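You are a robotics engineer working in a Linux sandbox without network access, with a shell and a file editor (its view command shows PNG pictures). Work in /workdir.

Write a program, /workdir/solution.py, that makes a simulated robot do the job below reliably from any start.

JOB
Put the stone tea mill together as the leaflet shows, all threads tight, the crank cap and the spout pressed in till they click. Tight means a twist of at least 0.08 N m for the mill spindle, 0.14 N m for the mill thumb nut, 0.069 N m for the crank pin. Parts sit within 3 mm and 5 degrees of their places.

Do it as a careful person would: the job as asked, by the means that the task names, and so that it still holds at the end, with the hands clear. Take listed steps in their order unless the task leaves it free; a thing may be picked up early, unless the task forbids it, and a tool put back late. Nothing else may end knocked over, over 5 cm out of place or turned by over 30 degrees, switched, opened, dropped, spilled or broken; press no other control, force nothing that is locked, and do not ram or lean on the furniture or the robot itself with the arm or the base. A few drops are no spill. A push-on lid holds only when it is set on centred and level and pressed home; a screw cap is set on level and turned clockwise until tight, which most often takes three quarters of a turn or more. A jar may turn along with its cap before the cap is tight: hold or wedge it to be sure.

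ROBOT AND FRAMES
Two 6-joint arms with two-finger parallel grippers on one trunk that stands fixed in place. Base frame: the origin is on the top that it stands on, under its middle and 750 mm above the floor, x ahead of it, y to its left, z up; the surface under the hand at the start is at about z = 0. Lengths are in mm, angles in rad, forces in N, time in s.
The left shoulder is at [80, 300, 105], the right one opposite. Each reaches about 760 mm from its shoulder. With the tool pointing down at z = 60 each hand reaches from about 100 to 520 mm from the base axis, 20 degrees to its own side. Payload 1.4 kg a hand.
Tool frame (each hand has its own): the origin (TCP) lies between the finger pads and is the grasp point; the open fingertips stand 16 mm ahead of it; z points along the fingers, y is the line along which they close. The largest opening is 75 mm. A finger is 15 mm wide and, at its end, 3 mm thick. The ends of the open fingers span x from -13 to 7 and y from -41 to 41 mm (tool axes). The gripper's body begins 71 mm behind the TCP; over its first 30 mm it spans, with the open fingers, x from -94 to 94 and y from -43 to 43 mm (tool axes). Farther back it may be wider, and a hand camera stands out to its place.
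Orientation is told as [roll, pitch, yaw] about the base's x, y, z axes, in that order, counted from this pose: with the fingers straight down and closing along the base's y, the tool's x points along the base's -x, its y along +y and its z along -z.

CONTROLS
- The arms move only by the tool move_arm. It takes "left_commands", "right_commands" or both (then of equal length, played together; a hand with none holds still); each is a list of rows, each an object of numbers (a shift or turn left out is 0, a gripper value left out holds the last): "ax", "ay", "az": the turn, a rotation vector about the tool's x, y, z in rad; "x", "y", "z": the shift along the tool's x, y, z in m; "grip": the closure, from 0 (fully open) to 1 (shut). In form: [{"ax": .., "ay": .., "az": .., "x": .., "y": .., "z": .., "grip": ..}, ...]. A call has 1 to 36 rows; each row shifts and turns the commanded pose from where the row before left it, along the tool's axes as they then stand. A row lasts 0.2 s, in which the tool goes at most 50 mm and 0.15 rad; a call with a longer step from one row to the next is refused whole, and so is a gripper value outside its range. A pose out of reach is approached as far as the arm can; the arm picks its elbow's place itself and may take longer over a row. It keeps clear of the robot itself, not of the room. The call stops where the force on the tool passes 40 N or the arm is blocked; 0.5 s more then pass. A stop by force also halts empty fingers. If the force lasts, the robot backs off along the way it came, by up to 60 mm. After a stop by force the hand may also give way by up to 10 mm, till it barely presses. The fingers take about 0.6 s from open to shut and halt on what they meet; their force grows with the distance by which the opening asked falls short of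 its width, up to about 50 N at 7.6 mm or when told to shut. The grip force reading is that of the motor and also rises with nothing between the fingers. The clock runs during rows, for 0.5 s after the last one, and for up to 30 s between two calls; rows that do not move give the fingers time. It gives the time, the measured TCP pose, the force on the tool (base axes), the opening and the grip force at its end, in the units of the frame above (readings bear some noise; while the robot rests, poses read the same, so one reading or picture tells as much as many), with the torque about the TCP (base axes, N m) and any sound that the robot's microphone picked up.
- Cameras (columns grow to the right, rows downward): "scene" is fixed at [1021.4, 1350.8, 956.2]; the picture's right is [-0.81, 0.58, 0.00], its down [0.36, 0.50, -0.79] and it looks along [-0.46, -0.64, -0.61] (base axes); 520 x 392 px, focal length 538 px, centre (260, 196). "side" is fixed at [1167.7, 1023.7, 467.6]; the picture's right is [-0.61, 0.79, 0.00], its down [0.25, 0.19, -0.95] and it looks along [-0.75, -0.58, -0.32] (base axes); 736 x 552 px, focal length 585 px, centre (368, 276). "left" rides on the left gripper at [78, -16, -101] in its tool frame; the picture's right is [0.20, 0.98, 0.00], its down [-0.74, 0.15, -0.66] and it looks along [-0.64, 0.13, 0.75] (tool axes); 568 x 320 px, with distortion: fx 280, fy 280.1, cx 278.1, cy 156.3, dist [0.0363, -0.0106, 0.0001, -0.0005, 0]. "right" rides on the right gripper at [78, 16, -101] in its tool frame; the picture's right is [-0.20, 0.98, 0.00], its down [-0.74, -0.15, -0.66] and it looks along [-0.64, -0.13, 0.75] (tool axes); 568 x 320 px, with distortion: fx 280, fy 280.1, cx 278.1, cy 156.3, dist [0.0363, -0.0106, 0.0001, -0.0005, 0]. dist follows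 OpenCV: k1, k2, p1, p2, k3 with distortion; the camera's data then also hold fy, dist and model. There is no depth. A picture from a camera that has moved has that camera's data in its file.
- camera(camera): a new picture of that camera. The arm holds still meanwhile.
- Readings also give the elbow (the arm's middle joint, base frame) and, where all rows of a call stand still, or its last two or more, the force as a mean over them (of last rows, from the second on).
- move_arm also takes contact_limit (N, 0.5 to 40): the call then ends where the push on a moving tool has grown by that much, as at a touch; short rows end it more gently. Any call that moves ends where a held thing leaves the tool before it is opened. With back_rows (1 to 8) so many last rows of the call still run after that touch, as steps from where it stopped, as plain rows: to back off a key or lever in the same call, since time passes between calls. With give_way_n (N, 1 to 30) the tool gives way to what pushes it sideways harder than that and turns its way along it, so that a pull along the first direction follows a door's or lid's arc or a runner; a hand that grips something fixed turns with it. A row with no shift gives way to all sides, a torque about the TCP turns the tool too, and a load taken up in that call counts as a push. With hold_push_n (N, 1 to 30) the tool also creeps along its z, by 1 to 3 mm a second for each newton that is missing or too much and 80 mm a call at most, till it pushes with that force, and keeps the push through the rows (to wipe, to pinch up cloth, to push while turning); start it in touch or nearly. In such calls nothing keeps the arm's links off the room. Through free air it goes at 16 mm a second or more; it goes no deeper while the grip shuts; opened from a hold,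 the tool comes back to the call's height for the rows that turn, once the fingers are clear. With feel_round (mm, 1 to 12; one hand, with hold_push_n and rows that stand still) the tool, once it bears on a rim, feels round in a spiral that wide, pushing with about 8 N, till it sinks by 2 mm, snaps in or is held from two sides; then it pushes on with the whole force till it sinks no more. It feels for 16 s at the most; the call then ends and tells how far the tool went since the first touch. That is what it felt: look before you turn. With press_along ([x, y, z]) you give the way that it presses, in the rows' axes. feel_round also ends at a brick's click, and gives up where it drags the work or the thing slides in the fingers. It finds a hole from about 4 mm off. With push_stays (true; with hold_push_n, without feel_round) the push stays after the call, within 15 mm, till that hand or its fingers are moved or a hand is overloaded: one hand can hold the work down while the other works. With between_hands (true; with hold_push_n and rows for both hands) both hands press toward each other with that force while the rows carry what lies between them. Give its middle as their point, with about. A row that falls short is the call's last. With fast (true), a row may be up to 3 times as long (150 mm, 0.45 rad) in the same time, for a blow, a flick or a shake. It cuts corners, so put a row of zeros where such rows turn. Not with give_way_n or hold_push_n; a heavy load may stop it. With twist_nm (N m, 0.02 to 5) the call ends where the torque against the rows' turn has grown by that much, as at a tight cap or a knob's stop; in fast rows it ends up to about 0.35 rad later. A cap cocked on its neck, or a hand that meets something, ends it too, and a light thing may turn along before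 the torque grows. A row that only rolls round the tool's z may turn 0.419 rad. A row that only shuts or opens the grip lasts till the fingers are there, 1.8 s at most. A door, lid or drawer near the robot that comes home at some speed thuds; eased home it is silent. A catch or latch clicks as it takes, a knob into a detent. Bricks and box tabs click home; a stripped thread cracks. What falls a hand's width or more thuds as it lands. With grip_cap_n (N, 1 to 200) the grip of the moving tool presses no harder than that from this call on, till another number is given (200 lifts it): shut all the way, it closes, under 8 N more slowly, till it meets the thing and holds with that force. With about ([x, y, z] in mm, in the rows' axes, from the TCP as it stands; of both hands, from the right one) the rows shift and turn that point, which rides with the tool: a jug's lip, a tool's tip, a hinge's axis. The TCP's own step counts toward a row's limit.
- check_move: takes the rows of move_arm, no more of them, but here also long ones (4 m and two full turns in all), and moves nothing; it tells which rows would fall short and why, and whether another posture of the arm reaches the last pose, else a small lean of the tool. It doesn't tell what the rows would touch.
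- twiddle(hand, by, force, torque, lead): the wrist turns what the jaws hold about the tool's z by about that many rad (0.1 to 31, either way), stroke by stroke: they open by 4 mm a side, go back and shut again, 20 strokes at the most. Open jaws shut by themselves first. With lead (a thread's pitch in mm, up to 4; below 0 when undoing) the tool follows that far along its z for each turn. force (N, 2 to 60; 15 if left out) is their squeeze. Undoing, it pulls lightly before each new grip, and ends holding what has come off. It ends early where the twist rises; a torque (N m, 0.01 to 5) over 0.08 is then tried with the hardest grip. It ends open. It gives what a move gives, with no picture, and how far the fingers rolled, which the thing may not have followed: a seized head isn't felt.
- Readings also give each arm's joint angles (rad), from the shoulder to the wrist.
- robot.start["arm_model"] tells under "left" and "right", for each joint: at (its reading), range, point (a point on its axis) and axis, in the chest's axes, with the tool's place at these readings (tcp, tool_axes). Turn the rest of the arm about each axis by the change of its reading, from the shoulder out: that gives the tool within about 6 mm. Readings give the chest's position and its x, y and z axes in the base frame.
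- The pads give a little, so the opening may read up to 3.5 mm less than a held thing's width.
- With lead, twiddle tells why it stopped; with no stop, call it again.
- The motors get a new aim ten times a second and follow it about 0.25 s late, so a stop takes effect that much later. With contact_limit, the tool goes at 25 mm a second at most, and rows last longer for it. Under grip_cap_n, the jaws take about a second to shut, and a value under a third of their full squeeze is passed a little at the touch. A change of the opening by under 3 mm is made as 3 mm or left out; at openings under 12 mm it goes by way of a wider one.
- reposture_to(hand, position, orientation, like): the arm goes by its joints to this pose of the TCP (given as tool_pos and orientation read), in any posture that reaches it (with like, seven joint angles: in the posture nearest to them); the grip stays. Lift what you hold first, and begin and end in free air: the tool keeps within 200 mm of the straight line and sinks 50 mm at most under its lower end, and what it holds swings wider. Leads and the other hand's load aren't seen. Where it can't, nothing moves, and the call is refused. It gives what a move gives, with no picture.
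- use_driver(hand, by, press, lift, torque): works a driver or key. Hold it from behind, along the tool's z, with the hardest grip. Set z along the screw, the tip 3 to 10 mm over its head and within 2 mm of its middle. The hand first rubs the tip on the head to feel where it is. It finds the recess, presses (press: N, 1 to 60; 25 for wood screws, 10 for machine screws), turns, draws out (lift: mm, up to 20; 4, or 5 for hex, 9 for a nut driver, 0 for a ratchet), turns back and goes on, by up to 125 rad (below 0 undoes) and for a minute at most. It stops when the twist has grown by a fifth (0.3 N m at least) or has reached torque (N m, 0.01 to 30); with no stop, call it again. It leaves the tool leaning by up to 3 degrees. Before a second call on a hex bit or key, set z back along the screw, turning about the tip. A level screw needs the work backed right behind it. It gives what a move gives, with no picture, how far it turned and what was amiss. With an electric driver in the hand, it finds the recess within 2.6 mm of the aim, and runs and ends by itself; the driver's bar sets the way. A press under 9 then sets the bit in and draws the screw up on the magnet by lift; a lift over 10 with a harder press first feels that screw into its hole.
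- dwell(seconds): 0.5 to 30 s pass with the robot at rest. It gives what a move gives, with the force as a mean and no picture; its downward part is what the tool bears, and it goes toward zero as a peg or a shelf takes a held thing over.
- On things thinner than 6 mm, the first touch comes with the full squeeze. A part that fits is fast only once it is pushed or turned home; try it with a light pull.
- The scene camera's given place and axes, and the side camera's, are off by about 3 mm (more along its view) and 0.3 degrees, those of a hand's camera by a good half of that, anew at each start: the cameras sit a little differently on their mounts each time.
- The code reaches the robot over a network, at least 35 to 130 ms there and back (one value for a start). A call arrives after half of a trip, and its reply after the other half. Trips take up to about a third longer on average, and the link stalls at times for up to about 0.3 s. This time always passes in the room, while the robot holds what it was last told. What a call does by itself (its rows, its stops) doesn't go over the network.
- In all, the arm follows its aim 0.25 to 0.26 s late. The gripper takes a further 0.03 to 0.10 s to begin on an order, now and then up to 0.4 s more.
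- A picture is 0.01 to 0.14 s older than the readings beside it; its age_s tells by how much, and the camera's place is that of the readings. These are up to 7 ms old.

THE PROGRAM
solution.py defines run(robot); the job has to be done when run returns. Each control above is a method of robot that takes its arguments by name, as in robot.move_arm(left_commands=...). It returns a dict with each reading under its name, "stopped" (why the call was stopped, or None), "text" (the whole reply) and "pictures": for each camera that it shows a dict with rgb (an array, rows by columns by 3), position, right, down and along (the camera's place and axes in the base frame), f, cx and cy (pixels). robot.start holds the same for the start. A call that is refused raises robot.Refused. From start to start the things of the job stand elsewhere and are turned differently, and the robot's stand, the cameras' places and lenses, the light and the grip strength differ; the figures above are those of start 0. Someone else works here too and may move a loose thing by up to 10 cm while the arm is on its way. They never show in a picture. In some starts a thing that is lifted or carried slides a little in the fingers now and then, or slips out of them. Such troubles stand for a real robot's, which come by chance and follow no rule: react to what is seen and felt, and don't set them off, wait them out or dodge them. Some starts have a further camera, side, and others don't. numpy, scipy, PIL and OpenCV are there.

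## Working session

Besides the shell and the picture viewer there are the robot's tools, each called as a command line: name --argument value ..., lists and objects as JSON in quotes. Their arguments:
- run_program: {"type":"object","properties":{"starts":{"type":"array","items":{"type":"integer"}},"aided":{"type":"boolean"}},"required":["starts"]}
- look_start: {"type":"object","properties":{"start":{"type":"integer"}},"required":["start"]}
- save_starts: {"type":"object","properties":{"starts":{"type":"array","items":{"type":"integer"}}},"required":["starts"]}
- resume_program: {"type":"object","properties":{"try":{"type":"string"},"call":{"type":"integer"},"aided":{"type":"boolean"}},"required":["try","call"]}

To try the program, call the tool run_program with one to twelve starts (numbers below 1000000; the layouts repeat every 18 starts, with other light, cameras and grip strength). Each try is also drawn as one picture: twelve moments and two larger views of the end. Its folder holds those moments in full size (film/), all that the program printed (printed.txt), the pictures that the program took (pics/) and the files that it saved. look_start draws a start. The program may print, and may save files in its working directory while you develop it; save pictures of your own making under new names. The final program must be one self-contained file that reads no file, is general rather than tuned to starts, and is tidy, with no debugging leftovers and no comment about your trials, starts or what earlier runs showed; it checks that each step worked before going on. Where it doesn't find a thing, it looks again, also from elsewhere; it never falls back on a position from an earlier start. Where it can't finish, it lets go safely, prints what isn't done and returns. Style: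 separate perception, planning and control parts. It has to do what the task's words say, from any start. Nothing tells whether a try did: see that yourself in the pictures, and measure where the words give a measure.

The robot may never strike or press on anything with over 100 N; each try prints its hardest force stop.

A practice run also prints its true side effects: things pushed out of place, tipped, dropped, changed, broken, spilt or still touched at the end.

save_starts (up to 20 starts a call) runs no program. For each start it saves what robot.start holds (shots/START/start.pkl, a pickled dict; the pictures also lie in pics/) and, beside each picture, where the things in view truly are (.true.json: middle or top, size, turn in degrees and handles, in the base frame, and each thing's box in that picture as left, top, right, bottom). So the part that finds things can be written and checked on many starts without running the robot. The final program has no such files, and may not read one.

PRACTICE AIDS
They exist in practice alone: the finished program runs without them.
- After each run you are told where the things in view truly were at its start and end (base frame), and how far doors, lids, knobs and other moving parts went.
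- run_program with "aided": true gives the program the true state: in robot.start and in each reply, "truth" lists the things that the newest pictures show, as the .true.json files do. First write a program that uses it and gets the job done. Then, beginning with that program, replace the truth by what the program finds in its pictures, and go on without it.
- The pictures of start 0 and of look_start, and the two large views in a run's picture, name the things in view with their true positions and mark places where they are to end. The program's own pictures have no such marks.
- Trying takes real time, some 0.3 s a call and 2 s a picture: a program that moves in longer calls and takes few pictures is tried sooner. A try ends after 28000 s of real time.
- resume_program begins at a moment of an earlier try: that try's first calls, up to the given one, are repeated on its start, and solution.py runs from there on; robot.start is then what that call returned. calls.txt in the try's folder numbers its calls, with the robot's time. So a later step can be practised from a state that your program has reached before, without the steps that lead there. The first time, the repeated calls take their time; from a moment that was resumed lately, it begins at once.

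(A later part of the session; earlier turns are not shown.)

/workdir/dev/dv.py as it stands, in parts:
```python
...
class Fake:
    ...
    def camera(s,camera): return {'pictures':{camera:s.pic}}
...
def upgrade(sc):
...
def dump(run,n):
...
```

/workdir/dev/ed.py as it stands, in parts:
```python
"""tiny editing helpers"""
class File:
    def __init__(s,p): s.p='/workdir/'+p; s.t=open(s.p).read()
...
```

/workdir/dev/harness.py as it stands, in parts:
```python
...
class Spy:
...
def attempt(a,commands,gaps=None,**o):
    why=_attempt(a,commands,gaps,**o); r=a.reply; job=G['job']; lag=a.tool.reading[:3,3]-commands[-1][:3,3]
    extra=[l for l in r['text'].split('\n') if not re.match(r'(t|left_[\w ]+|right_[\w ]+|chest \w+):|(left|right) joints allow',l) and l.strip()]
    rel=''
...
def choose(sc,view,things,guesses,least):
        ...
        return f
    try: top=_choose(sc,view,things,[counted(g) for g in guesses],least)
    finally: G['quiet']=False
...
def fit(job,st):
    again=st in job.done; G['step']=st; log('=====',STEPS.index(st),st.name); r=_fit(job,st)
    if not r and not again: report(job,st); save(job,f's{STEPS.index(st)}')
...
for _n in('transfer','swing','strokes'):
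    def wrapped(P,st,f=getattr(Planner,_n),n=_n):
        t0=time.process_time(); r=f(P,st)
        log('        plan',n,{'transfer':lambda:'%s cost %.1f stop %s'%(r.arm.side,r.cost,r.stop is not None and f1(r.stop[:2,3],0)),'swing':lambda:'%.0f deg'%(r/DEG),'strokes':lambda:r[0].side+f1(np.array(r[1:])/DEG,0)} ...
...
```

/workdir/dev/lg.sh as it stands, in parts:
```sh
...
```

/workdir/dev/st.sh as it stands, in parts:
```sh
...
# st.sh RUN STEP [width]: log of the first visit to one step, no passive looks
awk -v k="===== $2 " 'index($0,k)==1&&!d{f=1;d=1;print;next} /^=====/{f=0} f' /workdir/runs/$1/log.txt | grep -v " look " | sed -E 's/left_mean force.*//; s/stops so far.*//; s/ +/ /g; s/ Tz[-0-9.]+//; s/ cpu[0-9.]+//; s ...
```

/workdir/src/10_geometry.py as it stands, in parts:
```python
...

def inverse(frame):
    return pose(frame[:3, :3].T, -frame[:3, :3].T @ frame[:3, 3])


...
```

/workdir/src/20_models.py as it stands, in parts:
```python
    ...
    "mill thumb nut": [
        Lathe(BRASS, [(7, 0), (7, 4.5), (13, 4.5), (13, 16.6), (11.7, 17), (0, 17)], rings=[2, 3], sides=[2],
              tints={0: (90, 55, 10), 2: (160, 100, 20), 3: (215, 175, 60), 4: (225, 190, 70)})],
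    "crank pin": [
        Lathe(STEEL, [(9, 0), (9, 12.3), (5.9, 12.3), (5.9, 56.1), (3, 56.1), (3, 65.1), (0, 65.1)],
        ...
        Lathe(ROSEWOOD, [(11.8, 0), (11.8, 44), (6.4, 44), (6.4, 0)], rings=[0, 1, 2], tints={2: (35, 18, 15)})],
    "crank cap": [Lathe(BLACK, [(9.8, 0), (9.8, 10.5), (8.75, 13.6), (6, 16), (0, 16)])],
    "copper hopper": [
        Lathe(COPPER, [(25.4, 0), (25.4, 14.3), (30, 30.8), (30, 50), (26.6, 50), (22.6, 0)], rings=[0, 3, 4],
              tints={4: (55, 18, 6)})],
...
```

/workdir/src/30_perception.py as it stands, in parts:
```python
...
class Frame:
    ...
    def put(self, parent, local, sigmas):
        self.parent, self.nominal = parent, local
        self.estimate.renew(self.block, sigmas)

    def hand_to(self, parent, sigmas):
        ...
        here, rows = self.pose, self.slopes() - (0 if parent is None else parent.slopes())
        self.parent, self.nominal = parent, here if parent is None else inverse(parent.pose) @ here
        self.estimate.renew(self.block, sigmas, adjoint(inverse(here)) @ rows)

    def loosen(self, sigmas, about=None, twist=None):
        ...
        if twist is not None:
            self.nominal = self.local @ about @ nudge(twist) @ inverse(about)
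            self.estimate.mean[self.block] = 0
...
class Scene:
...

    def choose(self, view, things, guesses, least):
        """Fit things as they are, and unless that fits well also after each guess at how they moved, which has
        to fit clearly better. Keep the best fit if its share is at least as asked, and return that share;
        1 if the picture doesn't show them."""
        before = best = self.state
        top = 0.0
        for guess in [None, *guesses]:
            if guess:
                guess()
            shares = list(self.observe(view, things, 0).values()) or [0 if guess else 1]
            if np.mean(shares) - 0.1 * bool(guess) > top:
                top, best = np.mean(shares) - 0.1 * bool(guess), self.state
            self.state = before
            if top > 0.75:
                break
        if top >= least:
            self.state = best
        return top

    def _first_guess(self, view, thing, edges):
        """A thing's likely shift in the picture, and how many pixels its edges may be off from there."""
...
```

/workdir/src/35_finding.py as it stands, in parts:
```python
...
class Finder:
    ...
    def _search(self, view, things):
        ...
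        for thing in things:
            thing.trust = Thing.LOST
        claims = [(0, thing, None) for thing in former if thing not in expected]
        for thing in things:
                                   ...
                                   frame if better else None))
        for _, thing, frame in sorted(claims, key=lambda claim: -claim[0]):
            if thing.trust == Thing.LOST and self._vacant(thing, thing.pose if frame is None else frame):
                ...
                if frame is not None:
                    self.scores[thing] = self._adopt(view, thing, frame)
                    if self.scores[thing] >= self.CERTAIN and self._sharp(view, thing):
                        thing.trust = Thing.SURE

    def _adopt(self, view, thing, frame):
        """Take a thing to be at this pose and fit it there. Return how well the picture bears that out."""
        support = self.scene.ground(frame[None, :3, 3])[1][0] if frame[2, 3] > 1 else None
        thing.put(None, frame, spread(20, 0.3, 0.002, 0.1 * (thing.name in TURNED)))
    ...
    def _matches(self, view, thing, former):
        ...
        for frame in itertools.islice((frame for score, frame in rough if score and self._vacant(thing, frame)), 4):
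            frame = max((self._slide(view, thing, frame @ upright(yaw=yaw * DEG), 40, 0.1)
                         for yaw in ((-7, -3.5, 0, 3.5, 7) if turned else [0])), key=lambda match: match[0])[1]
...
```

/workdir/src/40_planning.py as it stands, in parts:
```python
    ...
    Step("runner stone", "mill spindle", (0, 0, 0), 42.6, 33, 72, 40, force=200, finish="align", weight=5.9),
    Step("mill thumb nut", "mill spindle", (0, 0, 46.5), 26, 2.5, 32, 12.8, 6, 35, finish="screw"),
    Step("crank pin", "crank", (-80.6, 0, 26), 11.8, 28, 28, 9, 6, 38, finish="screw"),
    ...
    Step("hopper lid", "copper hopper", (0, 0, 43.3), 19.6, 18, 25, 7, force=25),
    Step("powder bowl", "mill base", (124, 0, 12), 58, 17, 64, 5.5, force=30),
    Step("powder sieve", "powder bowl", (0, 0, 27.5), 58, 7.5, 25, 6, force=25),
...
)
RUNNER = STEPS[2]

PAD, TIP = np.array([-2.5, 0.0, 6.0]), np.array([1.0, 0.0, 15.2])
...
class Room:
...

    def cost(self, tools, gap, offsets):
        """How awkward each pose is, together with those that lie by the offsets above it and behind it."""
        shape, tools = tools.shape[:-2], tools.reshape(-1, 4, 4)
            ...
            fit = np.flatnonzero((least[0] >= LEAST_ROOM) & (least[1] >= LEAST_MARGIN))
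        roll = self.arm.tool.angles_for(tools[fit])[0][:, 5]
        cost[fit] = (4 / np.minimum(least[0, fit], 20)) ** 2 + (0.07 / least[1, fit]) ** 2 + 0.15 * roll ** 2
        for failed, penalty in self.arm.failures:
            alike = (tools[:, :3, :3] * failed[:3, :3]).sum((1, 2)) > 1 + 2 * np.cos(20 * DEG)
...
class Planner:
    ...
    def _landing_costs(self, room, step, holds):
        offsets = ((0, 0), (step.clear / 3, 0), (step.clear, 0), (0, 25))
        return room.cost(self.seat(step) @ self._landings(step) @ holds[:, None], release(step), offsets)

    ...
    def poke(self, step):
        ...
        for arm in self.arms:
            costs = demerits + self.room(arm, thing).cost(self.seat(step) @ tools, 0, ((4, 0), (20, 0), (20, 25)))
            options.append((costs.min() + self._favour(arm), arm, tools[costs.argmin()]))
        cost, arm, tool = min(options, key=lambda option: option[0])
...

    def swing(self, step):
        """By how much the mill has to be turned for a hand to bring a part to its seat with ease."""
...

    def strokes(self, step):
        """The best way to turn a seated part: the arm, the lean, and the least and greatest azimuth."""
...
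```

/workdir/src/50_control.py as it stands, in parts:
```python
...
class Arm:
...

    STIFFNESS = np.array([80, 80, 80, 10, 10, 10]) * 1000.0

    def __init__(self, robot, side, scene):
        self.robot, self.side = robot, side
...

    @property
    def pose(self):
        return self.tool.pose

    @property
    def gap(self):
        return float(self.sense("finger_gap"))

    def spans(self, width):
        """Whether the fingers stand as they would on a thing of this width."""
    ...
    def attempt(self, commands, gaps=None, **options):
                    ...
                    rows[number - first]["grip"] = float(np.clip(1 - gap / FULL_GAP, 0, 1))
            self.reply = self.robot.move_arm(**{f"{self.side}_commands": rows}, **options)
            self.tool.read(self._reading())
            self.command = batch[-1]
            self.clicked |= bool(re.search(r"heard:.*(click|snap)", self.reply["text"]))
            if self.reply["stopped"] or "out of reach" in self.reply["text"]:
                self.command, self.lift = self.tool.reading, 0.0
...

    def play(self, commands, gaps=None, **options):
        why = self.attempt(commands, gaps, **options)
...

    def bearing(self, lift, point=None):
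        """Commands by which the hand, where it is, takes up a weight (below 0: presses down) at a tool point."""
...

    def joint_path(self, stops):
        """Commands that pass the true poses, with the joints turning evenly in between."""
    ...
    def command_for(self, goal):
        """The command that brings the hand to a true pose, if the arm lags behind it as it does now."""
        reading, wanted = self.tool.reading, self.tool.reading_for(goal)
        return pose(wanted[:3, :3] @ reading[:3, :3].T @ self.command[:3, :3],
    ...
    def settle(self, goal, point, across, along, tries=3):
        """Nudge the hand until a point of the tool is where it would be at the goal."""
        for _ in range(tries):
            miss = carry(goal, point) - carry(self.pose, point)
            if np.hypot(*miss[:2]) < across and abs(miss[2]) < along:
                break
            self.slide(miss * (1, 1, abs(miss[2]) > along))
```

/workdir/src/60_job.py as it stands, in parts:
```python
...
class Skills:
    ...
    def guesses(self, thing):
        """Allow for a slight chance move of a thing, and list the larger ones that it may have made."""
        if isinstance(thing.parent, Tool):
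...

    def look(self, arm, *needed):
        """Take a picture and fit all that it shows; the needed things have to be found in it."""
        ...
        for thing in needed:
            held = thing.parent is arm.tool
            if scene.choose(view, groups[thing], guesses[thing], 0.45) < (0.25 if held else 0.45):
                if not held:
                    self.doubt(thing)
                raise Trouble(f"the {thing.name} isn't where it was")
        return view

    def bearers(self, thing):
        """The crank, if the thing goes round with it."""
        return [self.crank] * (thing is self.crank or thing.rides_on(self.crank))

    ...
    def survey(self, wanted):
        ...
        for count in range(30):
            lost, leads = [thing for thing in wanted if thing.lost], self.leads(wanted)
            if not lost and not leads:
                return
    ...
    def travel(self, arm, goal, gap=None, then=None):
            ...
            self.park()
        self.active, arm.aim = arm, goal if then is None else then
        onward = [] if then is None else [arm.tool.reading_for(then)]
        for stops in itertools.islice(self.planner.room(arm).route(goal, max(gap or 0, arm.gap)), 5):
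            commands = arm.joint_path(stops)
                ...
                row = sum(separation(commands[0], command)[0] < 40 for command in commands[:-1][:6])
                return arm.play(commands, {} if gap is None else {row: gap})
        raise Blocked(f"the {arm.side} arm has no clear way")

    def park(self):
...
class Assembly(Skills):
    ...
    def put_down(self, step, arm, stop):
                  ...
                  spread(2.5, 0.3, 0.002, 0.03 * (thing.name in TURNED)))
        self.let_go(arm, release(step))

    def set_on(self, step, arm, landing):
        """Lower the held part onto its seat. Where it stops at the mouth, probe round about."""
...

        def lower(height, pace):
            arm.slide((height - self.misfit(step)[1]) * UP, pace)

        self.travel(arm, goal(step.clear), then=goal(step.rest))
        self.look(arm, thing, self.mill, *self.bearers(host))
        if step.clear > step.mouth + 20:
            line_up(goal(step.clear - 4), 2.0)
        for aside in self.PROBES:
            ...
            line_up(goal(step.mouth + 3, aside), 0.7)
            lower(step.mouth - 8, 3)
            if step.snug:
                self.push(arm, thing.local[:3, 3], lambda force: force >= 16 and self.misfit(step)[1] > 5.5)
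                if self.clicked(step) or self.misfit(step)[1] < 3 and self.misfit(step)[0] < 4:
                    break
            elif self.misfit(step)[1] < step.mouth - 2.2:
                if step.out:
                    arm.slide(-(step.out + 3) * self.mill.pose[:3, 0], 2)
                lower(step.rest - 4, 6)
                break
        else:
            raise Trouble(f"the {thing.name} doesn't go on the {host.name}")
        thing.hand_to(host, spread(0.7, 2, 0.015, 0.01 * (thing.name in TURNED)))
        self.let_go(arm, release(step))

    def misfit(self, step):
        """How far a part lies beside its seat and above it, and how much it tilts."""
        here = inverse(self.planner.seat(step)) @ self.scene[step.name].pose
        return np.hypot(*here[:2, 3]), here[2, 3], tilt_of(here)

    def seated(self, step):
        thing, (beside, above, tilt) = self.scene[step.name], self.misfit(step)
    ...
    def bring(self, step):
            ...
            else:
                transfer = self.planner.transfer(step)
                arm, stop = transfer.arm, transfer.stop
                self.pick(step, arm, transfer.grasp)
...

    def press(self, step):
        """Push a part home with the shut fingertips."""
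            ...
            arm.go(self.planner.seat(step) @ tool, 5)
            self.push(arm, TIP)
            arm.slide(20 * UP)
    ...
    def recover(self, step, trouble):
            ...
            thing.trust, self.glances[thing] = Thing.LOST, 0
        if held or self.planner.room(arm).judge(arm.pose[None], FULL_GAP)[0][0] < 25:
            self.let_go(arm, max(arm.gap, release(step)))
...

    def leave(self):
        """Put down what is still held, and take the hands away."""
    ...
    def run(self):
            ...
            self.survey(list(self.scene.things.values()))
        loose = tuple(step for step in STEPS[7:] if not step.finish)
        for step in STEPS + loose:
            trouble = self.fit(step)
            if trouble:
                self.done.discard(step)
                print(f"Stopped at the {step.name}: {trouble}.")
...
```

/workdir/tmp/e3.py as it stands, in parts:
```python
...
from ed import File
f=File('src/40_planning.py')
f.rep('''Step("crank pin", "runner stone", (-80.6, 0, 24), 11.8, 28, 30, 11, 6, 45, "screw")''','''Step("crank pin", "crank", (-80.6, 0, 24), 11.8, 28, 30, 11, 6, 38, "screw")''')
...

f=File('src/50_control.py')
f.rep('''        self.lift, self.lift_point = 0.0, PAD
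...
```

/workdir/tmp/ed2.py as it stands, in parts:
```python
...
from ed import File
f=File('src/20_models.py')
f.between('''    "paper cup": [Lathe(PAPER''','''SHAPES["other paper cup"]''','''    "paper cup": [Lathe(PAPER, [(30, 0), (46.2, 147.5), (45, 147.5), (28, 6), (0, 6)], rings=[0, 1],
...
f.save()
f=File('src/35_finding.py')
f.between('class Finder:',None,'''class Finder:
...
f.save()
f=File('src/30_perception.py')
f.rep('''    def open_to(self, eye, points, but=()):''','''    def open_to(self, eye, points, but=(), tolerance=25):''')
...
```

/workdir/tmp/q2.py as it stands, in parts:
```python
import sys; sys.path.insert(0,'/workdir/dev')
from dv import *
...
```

View /workdir/tmp/a.png

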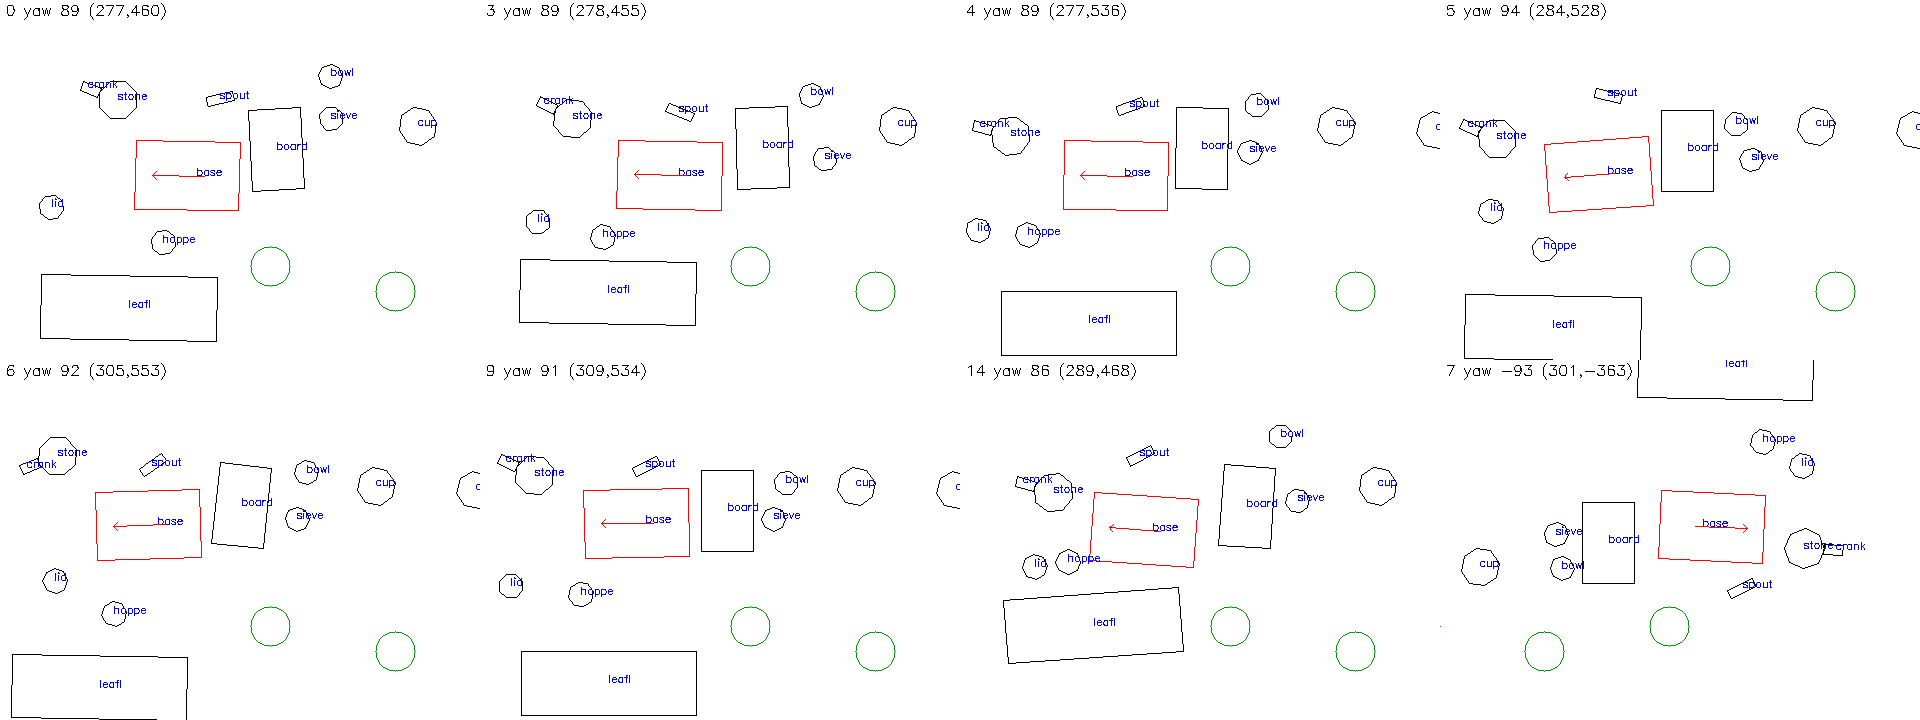

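```bash
cd /workdir && cp -r src tmp/src_014 && grep -hE "torque" runs/014_start44/log.txt | head -2 | cut -c100-520; cat > tmp/e1.py <<'P'
import sys; sys.path.insert(0,'/workdir/dev')
from ed import File
f=File('src/10_geometry.py')
f.rep('''def inverse(frame):''','''def rigid(frame):
    """The pose cleared of the rounding errors that pile up in products."""
    return pose(turn(turn_vector(frame[:3, :3])), frame[:3, 3])


def inverse(frame):''')
f.save()

f=File('src/20_models.py')
f.between('''        Lathe(BRASS, [(7, 0), (7, 4.5)''','''    "crank pin"''','''        Lathe(BRASS, [(8.7, 0), (8.7, 5.1), (13, 5.1), (13, 16.3), (11.1, 17), (0, 17)], rings=[0, 2, 3], sides=[0, 2],
              tints=dict(enumerate([(160, 100, 20)] * 3 + [(215, 175, 60)] * 2)))],
''')
f.between('''    "crank cap": [Lathe''','''    "copper hopper"''','''    "crank cap": [
        Lathe(BLACK, [(9.8, 0), (9.8, 10.6), (8.5, 13.6), (5.1, 15.4), (0, 16)], tints=dict.fromkeys(range(4), BLACK))],
''')
f.save()

f=File('src/30_perception.py')
f.rep('''        self.parent, self.nominal = parent, local
        self.estimate.renew(self.block, sigmas)''','''        self.parent, self.nominal = parent, rigid(local)
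        self.estimate.renew(self.block, sigmas)''')
f.rep('''parent, here if parent is None else inverse(parent.pose) @ here''','''parent, rigid(here if parent is None else inverse(parent.pose) @ here)''')
f.rep('''self.nominal = self.local @ about @ nudge(twist) @ inverse(about)''','''self.nominal = rigid(self.local @ about @ nudge(twist) @ inverse(about))''')
f.between('''    def choose(self''','''    def _first_guess''','''    def choose(self, view, things, guesses, least):
        """Fit things as they are, and unless that fits well also after each guess at how they moved. A guess
        comes with the handicap by which it has to fit better. Keep the best fit if its share is at least as
        asked, and return that share; 1 if the picture doesn't show them."""
        before = best = self.state
        top = 0.0
        for handicap, guess in [(0, None), *guesses]:
            if top + handicap < 0.9:
                if guess:
                    guess()
                share = np.mean(list(self.observe(view, things, 0).values()) or [0 if guess else 1]) - handicap
                if share > top:
                    top, best = share, self.state
                self.state = before
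        if top >= least:
            self.state = best
        return top

''')
f.save()

f=File('src/35_finding.py')
f.rep('''        for _, thing, frame in sorted(claims''','''        for score, thing, frame in sorted(claims''')
f.rep('''                    self.scores[thing] = self._adopt(view, thing, frame)
                    if self.scores[thing] >= self.CERTAIN and self._sharp(view, thing):
''','''                    self.scores[thing] = score
                    if self._adopt(view, thing, frame) >= self.CERTAIN and self._sharp(view, thing):
''')
f.rep('''        support = self.scene.ground(frame''','''        thing.trust = Thing.LOST
        support = self.scene.ground(frame''')
f.between('''            frame = max((self._slide(view, thing, frame @ upright''',None,'''            outline, frame = max((self._slide(view, thing, frame @ upright(yaw=yaw * DEG), 40, 0.1)
                                  for yaw in ((-7, -3.5, 0, 3.5, 7) if turned else [0])), key=lambda match: match[0])
            fit = self._adopt(view, thing, frame)
            if fit >= self.LIKELY:
                matches.append((fit + 0.4 * (outline - 0.7), frame))
            self.scene.state = before
        return matches
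''')
f.save()

f=File('src/50_control.py')
f.between('''            if self.reply["stopped"] or "out of reach"''','''    def play(''','''            if self.reply["stopped"]:
                self.command, self.lift = self.tool.reading, 0.0
                return self.reply["stopped"]
            if "out of reach" in self.reply["text"]:
                self.command = self.slack
                if separation(self.command, batch[-1])[0] > 12:
                    return "is at the end of its reach"
        return None

''')
f.rep('''            self.reply = self.robot.move_arm(**{f"{self.side}_commands": rows}, **options)
''','''            try:
                self.reply = self.robot.move_arm(**{f"{self.side}_commands": rows}, **options)
            except self.robot.Refused as refusal:
                return f"refused a move ({refusal})"
''')
f.rep('''    def spans(self, width):''','''    @property
    def holds(self):
        """Whether something keeps the closing fingers apart."""
        return self.gap > 2.5

    def spans(self, width):''')
f.between('''    def bearing(''','''    def joint_path''','''    def _posture(self, angles):
        """The command for joint angles, as far as their ranges allow."""
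        return self.kinematics.forward(np.clip(angles, self.kinematics.low + 0.01, self.kinematics.high - 0.01))[0]

    @property
    def slack(self):
        """The command under which the hand stays where it is and bears nothing but its load."""
        return self._posture(self.tool.angles + self._yield(self.tool.angles, self.lift))

    @property
    def strain(self):
        """How far the hand is kept from where the command would bring it."""
        return separation(self.command, self.slack)[0]

    def relax(self):
        self.play(straight(self.command, self.slack, 15))

    def bearing(self, lift, point=None):
        """Commands by which the hand, where it is, takes up a weight (below 0: presses down) at a tool point."""
        angles = self.kinematics.solve(self.command)[0] - self._yield(self.tool.angles, self.lift)
        self.lift, self.lift_point = lift, self.lift_point if point is None else point
        return straight(self.command, self._posture(angles + self._yield(self.tool.angles, lift)), 8)

''')
f.between('''        reading, wanted = self.tool.reading, self.tool.reading_for(goal)''','''    def go(''','''        commanded, wanted = self.kinematics.solve(np.array([self.command, self.tool.reading_for(goal)]))[0]
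        return self._posture(commanded + wanted - self.tool.angles)

''')
f.between('''        for _ in range(tries):
            miss = carry(goal''',None,'''        for _ in range(tries):
            miss = carry(goal, point) - carry(self.pose, point)
            if np.hypot(*miss[:2]) < across and abs(miss[2]) < along:
                break
            if self.strain > self.MOST_STRAIN:
                raise Trouble(f"something is in the {self.side} hand's way")
            self.slide(miss * (1, 1, abs(miss[2]) > along))
''')
f.rep('''    STIFFNESS = np.array([80, 80, 80, 10, 10, 10]) * 1000.0
''','''    STIFFNESS = np.array([80, 80, 80, 10, 10, 10]) * 1000.0
    MOST_STRAIN = 18.0
''')
f.save()
P
python3 tmp/e1.py && python3 - <<'P'
import re,glob,numpy as np
R={}
for f in glob.glob('/workdir/runs/014_start*/log.txt'):
    cur=None
    for l in open(f):
        m=re.match(r'===== (\d+)',l)
        if m: cur=int(m.group(1))
        m=re.match(r' *(\d+) +[\d.]+ \w (\S+) +n\d+ +p\S+ lag\(([-\d.,]+)\)',l)
        if m and m.group(2) in('settle.slide','line_up.go','reach_for.go','screw.go'):
            R.setdefault((m.group(2),cur==2),[]).append((np.linalg.norm([float(x) for x in m.group(3).split(',')]),f[-10:-8],m.group(1),cur))
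for k,v in R.items():
    v.sort(reverse=True); print(k,len(v),[(round(float(a),1),*b) for a,*b in v[:7]],np.percentile([a[0] for a in v],[50,90,99]).round(1))
P
```

```text
stopped in row 14 (right hand): the torque grew by the amount asked; the commanded pose is now the measured one stopped in row 14 (right hand): the torque grew by the amount asked; the commanded pose is now the measured one
1 stopped in row 4 (right hand): the torque grew by the amount asked; the commanded pose is now the measured one stopped in row 4 (right hand): the torque grew by the amount asked; the commanded pose is now the measured one
('reach_for.go', False) 486 [(36.1, '43', '599', 7), (35.7, '43', '598', 7), (34.2, '43', '596', 7), (33.9, '43', '624', 8), (32.3, '43', '625', 8), (32.0, '43', '622', 8), (31.0, '43', '678', 10)] [ 3.4  8.3 32.1]
('line_up.go', False) 286 [(59.9, '38', '837', 9), (33.7, '38', '842', 9), (29.8, '42', '770', 10), (28.8, '42', '765', 10), (28.5, '42', '741', 9), (28.3, '39', '44', 0), (26.5, '42', '739', 9)] [ 2.6  9.4 28.9]
('settle.slide', False) 719 [(76.8, '39', '47', 0), (68.8, '38', '838', 9), (61.7, '38', '839', 9), (56.1, '39', '46', 0), (52.2, '38', '835', 9), (51.5, '38', '840', 9), (43.0, '39', '45', 0)] [ 4.7 13.6 38.8]
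('reach_for.go', True) 91 [(9.2, '45', '178', 2), (8.7, '45', '177', 2), (7.9, '45', '175', 2), (7.7, '37', '188', 2), (7.5, '47', '170', 2), (7.4, '47', '173', 2), (7.3, '47', '172', 2)] [3.  5.9 8.8]
('line_up.go', True) 36 [(37.6, '42', '176', 2), (36.1, '40', '183', 2), (35.0, '45', '189', 2), (35.0, '40', '182', 2), (34.9, '42', '175', 2), (34.0, '42', '181', 2), (33.5, '45', '191', 2)] [22.9 34.9 37.1]
('settle.slide', True) 44 [(39.9, '42', '183', 2), (38.6, '42', '178', 2), (38.0, '40', '190', 2), (37.8, '42', '179', 2), (37.8, '42', '177', 2), (37.4, '40', '189', 2), (37.1, '40', '185', 2)] [19.3 37.6 39.3]
```

```bash
cd /workdir && dev/lg.sh 014_start43 552 600 200 | grep -v " look \| need " | sed 's/stops so far.*//' | cut -c1-150 | tail -42
```

```text
 552 894.4 r set_on.push n1 p(289,-282,200) lag(-0.3,0.0,0.0) F(1,-0,2) Tz0.01 g18.4/51 rel(-1.1,3.2,0.9)(0.1,-0.8) 
 553 895.4 r let_go.open n1 p(282,-283,194) lag(-8.2,-0.6,-6.6) F(0,0,0) Tz0.05 g33.4/0 
 554 896.8 r let_go.go n4 p(252,-282,228) lag(-10.0,-1.4,-13.8) F(-0,-1,-2) Tz0.03 g33.4/0 
 557 901.0 r press.travel n7 p(269,-283,243) lag(-9.6,-1.0,-11.6) F(-0,-0,-2) Tz0.01 g0.0/35 
 559 902.5 r press.go n2 p(292,-282,226) lag(-9.0,-0.3,-12.2) F(2,1,1) Tz-0.02 g0.0/35 
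 560 903.7 r press.go n3 p(290,-282,217) lag(-9.6,-0.1,-7.3) F(-0,1,3) Tz-0.01 g0.0/35 
 561 904.6 r press.push n2 p(288,-281,216) lag(-2.6,1.5,2.5) F(-1,-0,6) Tz0.03 g0.0/35 
 562 905.6 r press.push n2 p(287,-282,214) lag(5.9,1.9,11.7) F(-0,-0,11) Tz0.03 g0.0/35 
 563 906.6 r press.push n2 p(287,-282,212) lag(16.6,2.3,18.9) F(-0,1,14) Tz0.02 g0.0/35 
 564 907.7 r press.push n2 p(286,-282,210) lag(26.0,3.4,25.9) F(0,1,16) Tz0.04 g0.0/36 heard: snap | 
 565 909.7 r press.push n7 p(289,-282,216) lag(-10.1,-0.1,-8.2) F(-3,1,2) Tz0.01 g0.0/36 
 566 910.7 r press.slide n2 p(290,-282,228) lag(-9.3,0.4,-15.6) F(-2,0,-2) Tz0.04 g0.0/35 
 567 911.7 r press.go n2 p(277,-283,255) lag(-7.1,-1.1,-15.4) F(0,-1,-2) Tz0.00 g0.0/35 
DONE crank cap call 568 t 912 in mill (-79.7,-5.0,182.9) yaw 4
SAVED s6 call 568 t 911.7
===== 7 copper hopper
 570 916.5 r look_out.travel n11 p(329,-194,273) lag(-5.2,-3.4,-15.3) F(-1,-0,-1) Tz-0.01 g75.0/0 
 plan strokes right(15,-105,75)
 573 921.1 r reach_for.travel n16 p(267,-359,209) lag(-9.9,-2.8,-7.8) F(0,-1,1) Tz-0.02 g67.1/0 
 575 922.8 r reach_for.go n3 p(285,-358,171) lag(-12.2,-0.5,-10.9) F(-1,-0,0) Tz0.04 g67.1/0 
 577 924.2 r reach_for.go n1 p(291,-360,156) lag(-14.3,0.9,-10.8) F(-1,1,2) Tz0.02 g67.1/0 
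 578 925.0 r reach_for.go n1 p(292,-361,150) lag(-16.7,0.7,-10.1) F(-1,1,4) Tz-0.05 g66.9/0 
 579 925.8 r settle.slide n1 p(292,-362,150) lag(-18.9,0.5,-10.0) F(-2,0,2) Tz-0.07 g67.1/0 
 580 926.6 r settle.slide n1 p(293,-362,150) lag(-20.2,0.5,-10.2) F(-2,0,2) Tz-0.05 g67.1/0 
 583 927.8 r align n2 p(284,-362,150) lag(-9.8,-0.9,-9.4) F(2,0,2) Tz0.00 g67.1/0 
 584 929.2 r align.close n1 p(284,-361,150) lag(-10.4,0.8,-9.7) F(3,1,2) Tz0.00 g42.4/46 
 585 930.0 r align n1 p(284,-360,150) lag(-10.4,1.7,-9.4) F(1,0,2) Tz0.13 g42.4/45 
 586 931.0 r align.open n1 p(282,-360,150) lag(-12.0,1.1,-9.3) F(1,0,1) Tz0.06 g66.3/0 
 587 931.7 r align n1 p(283,-362,150) lag(-10.7,-0.1,-8.9) F(2,1,2) Tz-0.03 g66.3/0 
 588 932.5 r let_go.open n1 p(283,-362,150) lag(-10.8,-0.2,-9.0) F(2,1,2) Tz-0.04 g66.3/0 
 589 933.9 r let_go.go n4 p(272,-358,196) lag(-11.9,0.5,-12.0) F(-2,-1,-2) Tz0.01 g66.3/0 
 591 938.8 r look_out.travel n13 p(327,-193,272) lag(-7.3,-1.6,-16.4) F(-1,-1,-2) Tz0.01 g75.0/0 
 plan transfer right cost 0.2 stop False
 594 943.5 r reach_for.travel n15 p(455,-504,84) lag(-18.2,2.4,-25.1) F(3,-1,0) Tz-0.01 g75.0/0 
 596 944.7 r reach_for.go n2 p(485,-516,67) lag(-20.4,3.1,-27.3) F(-5,2,-1) Tz0.03 g75.0/0 
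 598 945.8 r reach_for.go n1 p(494,-522,49) lag(-21.7,1.3,-28.3) F(-2,0,-1) Tz0.01 g75.0/0 
 599 946.6 r reach_for.go n1 p(496,-522,46) lag(-23.1,1.2,-27.7) F(-0,-0,1) Tz0.01 g75.0/0 
 600 947.4 r settle.slide n1 p(498,-523,45) lag(-22.9,0.1,-28.4) F(-2,1,0) Tz0.02 g75.0/0 
```

```bash
cd /workdir && cat > tmp/e2.py <<'P'
import sys; sys.path.insert(0,'/workdir/dev')
from ed import File
f=File('src/50_control.py')
f.rep('MOST_STRAIN = 18.0','MOST_STRAIN = 20.0')
f.rep('''    def relax(self):
        self.play(straight(self.command, self.slack, 15))
''','''    def relax(self):
        self.play(straight(self.command, self.slack, 15))

    def resync(self):
        """In free air a large lag means that a stop has left the robot with another command than noted here."""
        distance, angle = separation(self.command, self.slack)
        if distance > 11 or angle > 0.05:
            self.command = self.slack
''')
f.save()

f=File('src/40_planning.py')
f.rep('Step("mill thumb nut", "mill spindle", (0, 0, 46.5), 26, 2.5, 32, 12.8, 6, 35','Step("mill thumb nut", "mill spindle", (0, 0, 47.5), 26, 2.5, 31, 11.8, 6.5, 35')
f.rep('''58, 17, 64, 5.5, force=30),''','''58, 17, 64, 5.5, force=30, prepare="swing"),''')
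f.rep('''RUNNER = STEPS[2]
''','''RUNNER, LID, BOWL, SIEVE, LAST = STEPS[2], *STEPS[8:]
''')
f.rep('''    def cost(self, tools, gap, offsets):
        """How awkward each pose is, together with those that lie by the offsets above it and behind it."""''','''    def cost(self, tools, gap, offsets, pressing=False):
        """How awkward each pose is, together with those that lie by the offsets above it and behind it. A hand
        that presses needs play in the wrist, which bends under the load."""''')
f.rep('''        roll = self.arm.tool.angles_for(tools[fit])[0][:, 5]
        cost[fit] = (4 / np.minimum(least[0, fit], 20)) ** 2 + (0.07 / least[1, fit]) ** 2 + 0.15 * roll ** 2
''','''        angles = self.arm.tool.angles_for(tools[fit])[0]
        cost[fit] = (4 / np.minimum(least[0, fit], 20)) ** 2 + (0.07 / least[1, fit]) ** 2 + 0.15 * angles[:, 5] ** 2
        cost[fit] += 8 * pressing * np.maximum(angles[:, 3] + 0.35 - self.arm.kinematics.high[3], 0)
''')
f.rep('''holds[:, None], release(step), offsets)''','''holds[:, None], release(step), offsets, step.snug)''')
f.rep('''            costs = demerits + self.room(arm, thing).cost(self.seat(step) @ tools, 0, ((4, 0), (20, 0), (20, 25)))
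''','''            costs = self.room(arm, thing).cost(self.seat(step) @ tools, 0, ((4, 0), (20, 0), (20, 25)), True) + demerits
''')
f.between('''    def swing(self, step):''','''    def strokes(''','''    def swing(self):
        """By how much the mill has to be turned for a hand to bring the spout to its seat with ease."""
        scene, mill, options = self.scene, self.mill, [(np.inf, 0.0)]
        holds, demerits = self._holds(LAST)
        for angle in np.arange(-45, 46, 3) * DEG:
            with self._swung(angle):
                others = [thing for thing in scene.found if not thing.parent and thing is not mill]
                gaps = np.array([min(one.distance(carry(another.pose, another.outline)).min()
                                     for one, another in itertools.permutations((mill, other))) for other in others])
                for step in (BOWL, SIEVE):
                    scene[step.name].put(scene[step.host], shift(*step.seat), np.zeros(6))
                cost = min((self._landing_costs(self.room(arm, scene[SPOUT]), LAST, holds)[:, 0] + demerits).min()
                           for arm in self.arms)
            if abs(angle) > DEG:
                cost += 1.5 + 4 * abs(angle) + 0.1 * np.maximum(15 - gaps, 0).sum()
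            options += [(cost, angle)] * bool(np.isfinite(cost))
        return min(options)[1]

    def shove(self, angle):
        """The arm that turns the mill by this angle with its shut fingers, and the tool's pose in the mill's
        frame, with the fingertips against the board's side at its front. They have to meet it first, or the
        fingers would ride up its edge."""
        ways = list(itertools.product(AZIMUTHS, np.arange(-5, 46, 10) * DEG, np.arange(-40, 41, 10) * DEG))
        tools, way = pointing(ways), np.sign(angle)
        hand = hand_spheres(0, self.arms[0].mount)
        points = hand[hand[:, 3] <= 0, :3] @ tools[:, :3, :3].transpose(0, 2, 1) + tools[:, None, :3, 3]
        low, high = (np.where((points[..., 2] > a) & (points[..., 2] < b), way * points[..., 1], -99).max(1)
                     for a, b in ((-9, 4), (8, 20)))
        demerits = np.where(high < low - 1, [(lean - 15 * DEG) ** 2 + side ** 2 for _, lean, side in ways], np.inf)
        tools = np.array([shift(CORNER[0], -way * (CORNER[1] + reach), CORNER[2]) for reach in low]) @ tools
        options = []
        for arm in self.arms:
            near = shift(y=-16 * way) @ tools
            costs = demerits + self.room(arm).cost(self.mill.pose @ near, 0, ((0, 0), (20, 0), (20, 30)), True)
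            for share in (0.5, 1):
                with self._swung(share * angle):
                    costs += self.room(arm).cost(self.mill.pose @ near, 0, ((0, 0), (20, 0)), True)
            options.append((costs.min(), arm, tools[costs.argmin()]))
        cost, arm, tool = min(options, key=lambda option: option[0])
        if not np.isfinite(cost):
            raise Trouble("no arm can turn the mill")
        return arm, tool

''')
f.save()

f=File('src/60_job.py')
f.between('''        """Allow for a slight chance move''','''    def look(''','''        """Allow for a slight chance move of a thing, and list the larger ones that it may have made, each with
        its handicap. A held thing drops between the fingers or, less likely, tips there."""
        def turned(what, sigmas, swings):
            return [(0.1, partial(what.loosen, sigmas, None, np.r_[0, 0, 0, 0, 0, swing])) for swing in swings]

        if isinstance(thing.parent, Tool):
            thing.loosen(0.08 * self.SLIDE, shift(*PAD))
            plumb = pose(turn((0, np.arctan2(*-thing.parent.pose[2, (0, 2)]), 0)), PAD)
            drops = [(0.1, partial(thing.loosen, np.r_[0.1 * drop, 0.15, 1, 0.004, 0.002 * drop, 0.004], plumb,
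                                   np.r_[0, 0, drop, 0, 0, 0])) for drop in np.arange(4, 1.4 * thing.size + 4, 2.5)]
            return drops + [(0.22, partial(thing.loosen, self.SLIDE, plumb, np.r_[0, 0, drop, 0, swing, 0]))
                            for drop in (0, 5) for swing in (0, 0.1, -0.1, 0.2, -0.2, 0.3, -0.3)]
        if thing is self.crank:
            self.runner.loosen(spread(0, 0, 0, 0.02))
            return turned(self.runner, spread(0, 0, 0, 0.05), (0.1, -0.1, 0.22, -0.22, 0.34, -0.34))
        thing.loosen(spread(0.5, 0.03, 0, 0.005 * (thing.name in TURNED)))
        return turned(thing, spread(3.5, 0.1, 0, 0.03 * (thing.name in TURNED)), [0] + [np.pi] * (thing.name == SPOUT))

''')
f.between('''            if scene.choose(view, groups''','''        return view''','''            share = scene.choose(view, groups[thing], guesses[thing], 0.45)
            if held and (share < 0.25 or not arm.holds):
                raise Trouble(f"the {thing.name} has slipped")
            if not held and share < 0.45:
                self.doubt(thing)
                raise Trouble(f"the {thing.name} isn't where it was")
            thing.trust = Thing.SURE
''')
f.rep('''            lost, leads = [thing for thing in wanted if thing.lost], self.leads(wanted)
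            if not lost and not leads:''','''            lost = [thing for thing in wanted if thing.lost or thing.trust < Thing.SURE and thing.name not in BYSTANDERS]
            leads = self.leads(wanted)
            if not lost and not leads:''')
f.rep('''        self.active, arm.aim = arm, goal if then is None else then
''','''        self.active, arm.aim = arm, goal if then is None else then
        arm.resync()
''')
f.rep('''                return arm.play(commands, {} if gap is None else {row: gap})
''','''                arm.play(commands, {} if gap is None else {row: gap})
                return arm.resync()
''')
f.between('''            lower(step.mouth - 8, 3)''','''        self.let_go(arm, release(step))

    def misfit''','''            lower(step.mouth - 8, 3)
            if step.snug:
                self.push(arm, thing.local[:3, 3], 32, lambda force: force >= 8 and not entered())
            if entered():
                break
        else:
            raise Trouble(f"the {thing.name} doesn't go on the {host.name}")
        if step.out:
            arm.slide(-(step.out + 3) * self.mill.pose[:3, 0], 2)
        while self.misfit(step)[1] > step.rest + 14:
            height = self.misfit(step)[1] - 11
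            arm.go(goal(height), 4)
            if self.misfit(step)[1] > height + 7:
                arm.relax()
                break
        else:
            lower(min(step.rest - 4, self.misfit(step)[1]), 6)
        here = inverse(host.pose) @ thing.pose
        thing.put(host, upright(*step.seat, yaw_of(here)) @ shift(z=np.clip(self.misfit(step)[1], 0, step.rest + 1)),
                  spread(0.7 + step.out, 2, 0.015, 0.02 * (thing.name in TURNED)))
''')
f.rep('''        def lower(height, pace):
            arm.slide((height - self.misfit(step)[1]) * UP, pace)
''','''        def lower(height, pace):
            arm.slide((height - self.misfit(step)[1]) * UP, pace)

        def entered():
            beside, above, _ = self.misfit(step)
            return self.clicked(step) or beside < 7 and above < max(step.mouth - 3, (step.mouth + step.rest) / 2)
''')
f.between('''    def swing(self, step):''','''    def press(self''','''    def swing(self, _step):
        """Where no hand could bring the spout in level, push the mill round by its board's front corner."""
        for _ in range(3):
            angle = self.planner.swing()
            if abs(angle) < DEG:
                return
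            self.shove(angle)

    def shove(self, angle):
        """Keep asking the hand to be a little inside the board: the push grows until the mill gives way."""
        mill, way = self.mill, np.sign(angle)
        arm, tool = self.planner.shove(angle)
        goal, lever = yaw_of(mill.pose) + angle, CORNER[0] - PIVOT[0, 3]

        def inside(depth, height=0.0):
            return mill.pose @ shift(0, way * depth, height) @ tool

        self.travel(arm, self.planner.room(arm).backed(inside(-16, 20), 30), 0.0, inside(-16))
        self.look(arm, mill)
        arm.go(inside(-16, 20))
        arm.go(inside(-16), 8)
        arm.settle(inside(-16), TIP, 3, 1.5)
        arm.go(inside(0), 6)
        for _ in range(14 + int(abs(angle) * lever / 6)):
            arm.go(inside(10), 6)
            _, depth, rise = carry(inverse(mill.pose) @ arm.pose, TIP) - carry(tool, TIP)
            if rise > 8:
                break
            swing = way * max(way * depth, 0) / lever
            mill.loosen(spread(30 * abs(swing), 0, 0, 0.4 * abs(swing)), mill.local @ PIVOT, np.r_[0, 0, 0, 0, 0, swing])
            self.look(arm, mill)
            if way * wrap(goal - yaw_of(mill.pose)) < DEG:
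                break
        arm.relax()
        arm.go(inside(-14))
        arm.go(inside(-14, 25))
        self.inspect(mill)

    @staticmethod
    def push(arm, point, most, enough=lambda force: False):
        """Press down at a point of the tool, harder and harder, until it clicks or the hand slips off."""
        start = carry(arm.pose, point)
        for force in range(4, most + 1, 4):
            if (arm.clicked or arm.attempt(arm.bearing(-force, point)) or enough(force)
                    or np.linalg.norm(carry(arm.pose, point) - start) > 15 or arm.sense("ft_force")[2] > 34):
                break
        arm.attempt(arm.bearing(0.0))

''')
f.rep('self.push(arm, TIP)','self.push(arm, TIP, 44)')
f.rep('''                transfer = self.planner.transfer(step)
''','''                transfer = self.planner.transfer(step)
''')
f.between('''        held = thing.parent is arm.tool
        if held:
            if arm.spans''','''        if held or self.planner''','''        held = thing.parent is arm.tool
        arm.play([arm.command] * 3)
        if arm.strain > 10:
            arm.relax()
        if held:
            if arm.holds:
                return self.lift(step, arm)
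            thing.put(None, shift(*thing.pose[:2, 3]), np.zeros(6))
            thing.trust, self.glances[thing] = Thing.LOST, 0
''')
f.rep('''    def leave(self):''','''    def review(self, step):
        """Look at a loose part once more, and put it back if it has been moved. Return what is amiss, or None."""
        thing = self.scene[step.name]
        with suppress(Trouble):
            return self.inspect(thing)
        with suppress(Trouble):
            self.survey([thing])
        if thing.lost:
            return Trouble("it can't be seen on its seat")
        return self.fit(step) if self.misfit(step)[0] > 15 else None

    def leave(self):''')
f.between('''        loose = tuple(''','''            if trouble:
                self.done''','''        for act, step in [(self.fit, step) for step in STEPS] + [(self.review, LID), (self.review, SIEVE)]:
            trouble = act(step)
''')
f.save()

f=File('dev/harness.py')
f.rep("[counted(g) for g in guesses]","[(h,counted(g)) for h,g in guesses]")
f.rep("def wrapped(P,st,f=getattr(Planner,_n),n=_n):\n        t0=time.process_time(); r=f(P,st)","def wrapped(P,*st,f=getattr(Planner,_n),n=_n):\n        t0=time.process_time(); r=f(P,*st)")
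f.rep("and l.strip()]","and l.strip() and not l.startswith('stops so far') and not l.startswith('stopped in')]")
f.rep("again=st in job.done;","again=False;")
f.save()
P
python3 tmp/e2.py && ./build.sh && cat > tmp/q3.py <<'P'
"""held-part tracking on saved views: false guesses and detection of simulated drops"""
import sys; sys.path.insert(0,'/workdir/dev')
from dv import *
class J(Skills):
    def __init__(s,sc): s.scene=sc; s.crank=sc['crank']; s.runner=sc['runner stone']
res={}
for s in map(int,sys.argv[1:]):
    run=f'014_start{s}'; prev=None
    for l in open(f'runs/{run}/log.txt'):
        m=re.match(r' *(\d+) +need (\w+)=',l)
        if 'pick.close' in l: prev='first'
        if not m: continue
        n=int(m.group(1)); sc,v=dump(run,n); upgrade(sc)
        held=[t for t in sc.things.values() if t.parent is v.camera.parent and t.name.endswith(m.group(2))]
        if not held: continue
        t=held[0]; sc.observe(v,[o for o in sc.in_view(v) if not o.rides_on(Tool)],.5)
        if prev!='first': sc.estimate.mean[t.block]=0; t.nominal=keep
        st=sc.state; out=[]
        for drop in (0,5):
            sc.state=st; t.nominal=t.nominal@shift(z=drop); P=t.pose
            top=sc.choose(v,[t],J(sc).guesses(t),.45); D=(t.pose-P)[:3,3]+(0,0,drop); out.append((top,np.hypot(*D[:2]),D[2]))
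            if not drop: keep=t.local
        res.setdefault(t.name,[]).append((s,n,out)); prev=None
for name,R in res.items():
    A=np.array([r[2] for r in R]); print(name,len(R),'share',np.percentile(A[:,0,0],[0,10,50]),'moved',[(s,n,np.round(o[0],1).tolist()) for s,n,o in R if np.hypot(*o[0][1:])>1.6],'missed',[(s,n,np.round(o[1],1).tolist()) for s,n,o in R if np.hypot(o[1][1]-o[0][1],o[1][2]-o[0][2])>1.5])
P
export OMP_NUM_THREADS=1; (python3 tmp/q3.py 36 37 38 39 40 41 > tmp/o1.txt 2>&1 &); python3 tmp/q3.py 42 43 44 45 46 47; sleep 15; cat tmp/o1.txt
```

```text
mill spindle 18 share [0.64 0.8  0.9 ] moved [(43, 29, [0.6, 2.0, -0.6])] missed [(42, 34, [0.8, 2.6, 2.6]), (45, 44, [0.8, 2.9, 2.6])]
brass sleeve 18 share [0.66 0.68 0.81] moved [] missed [(44, 172, [0.8, 3.9, -2.2])]
runner stone 18 share [0.58 0.6  0.77] moved [] missed [(42, 171, [0.7, 1.0, 4.0]), (43, 162, [0.8, 0.8, 2.3]), (45, 184, [0.7, 0.2, 2.4])]
mill thumb nut 19 share [0.55 0.62 0.8 ] moved [] missed [(45, 232, [0.8, 2.6, 1.5]), (47, 223, [0.5, 2.8, 2.7]), (47, 226, [0.7, 1.4, -1.1])]
crank pin 20 share [0.74 0.79 0.85] moved [] missed [(42, 386, [0.8, 1.7, -1.6]), (43, 345, [0.8, 2.7, 2.7]), (44, 372, [0.8, 2.4, 2.1]), (45, 369, [0.8, 2.7, 2.7]), (46, 374, [0.8, 2.0, 2.0]), (46, 380, [0.7, 1.7, -1.3]), (46, 385, [0.6, 1.6, -1.3]), (47, 341, [0.8, 3.6, -2.3])]
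crank grip 18 share [0.69 0.72 0.83] moved [] missed []
crank cap 20 share [0.37 0.74 0.94] moved [(46, 579, [0.7, 1.5, 4.4])] missed [(42, 532, [0.8, 3.3, 1.7]), (43, 533, [1.0, 2.1, 2.3]), (44, 537, [1.0, 2.1, 2.4]), (45, 552, [0.9, 2.6, 1.8]), (46, 549, [1.0, 2.2, 2.0]), (46, 574, [0.4, 0.0, 5.0]), (47, 507, [1.0, 2.3, 2.1])]
copper hopper 12 share [0.75 0.78 0.83] moved [] missed []
hopper lid 12 share [0.71 0.73 0.8 ] moved [] missed [(47, 582, [0.8, 0.8, 2.6])]
powder bowl 12 share [0.62 0.63 0.71] moved [(43, 655, [0.7, 1.2, 1.1]), (47, 617, [0.7, 1.7, 0.6])] missed []
powder sieve 9 share [0.72 0.75 0.86] moved [] missed [(42, 761, [0.9, 2.9, 1.8]), (44, 665, [0.9, 1.8, 0.9])]
bamboo spout 6 share [0.83 0.83 0.85] moved [] missed [(43, 710, [0.9, 1.1, 4.0])]
```

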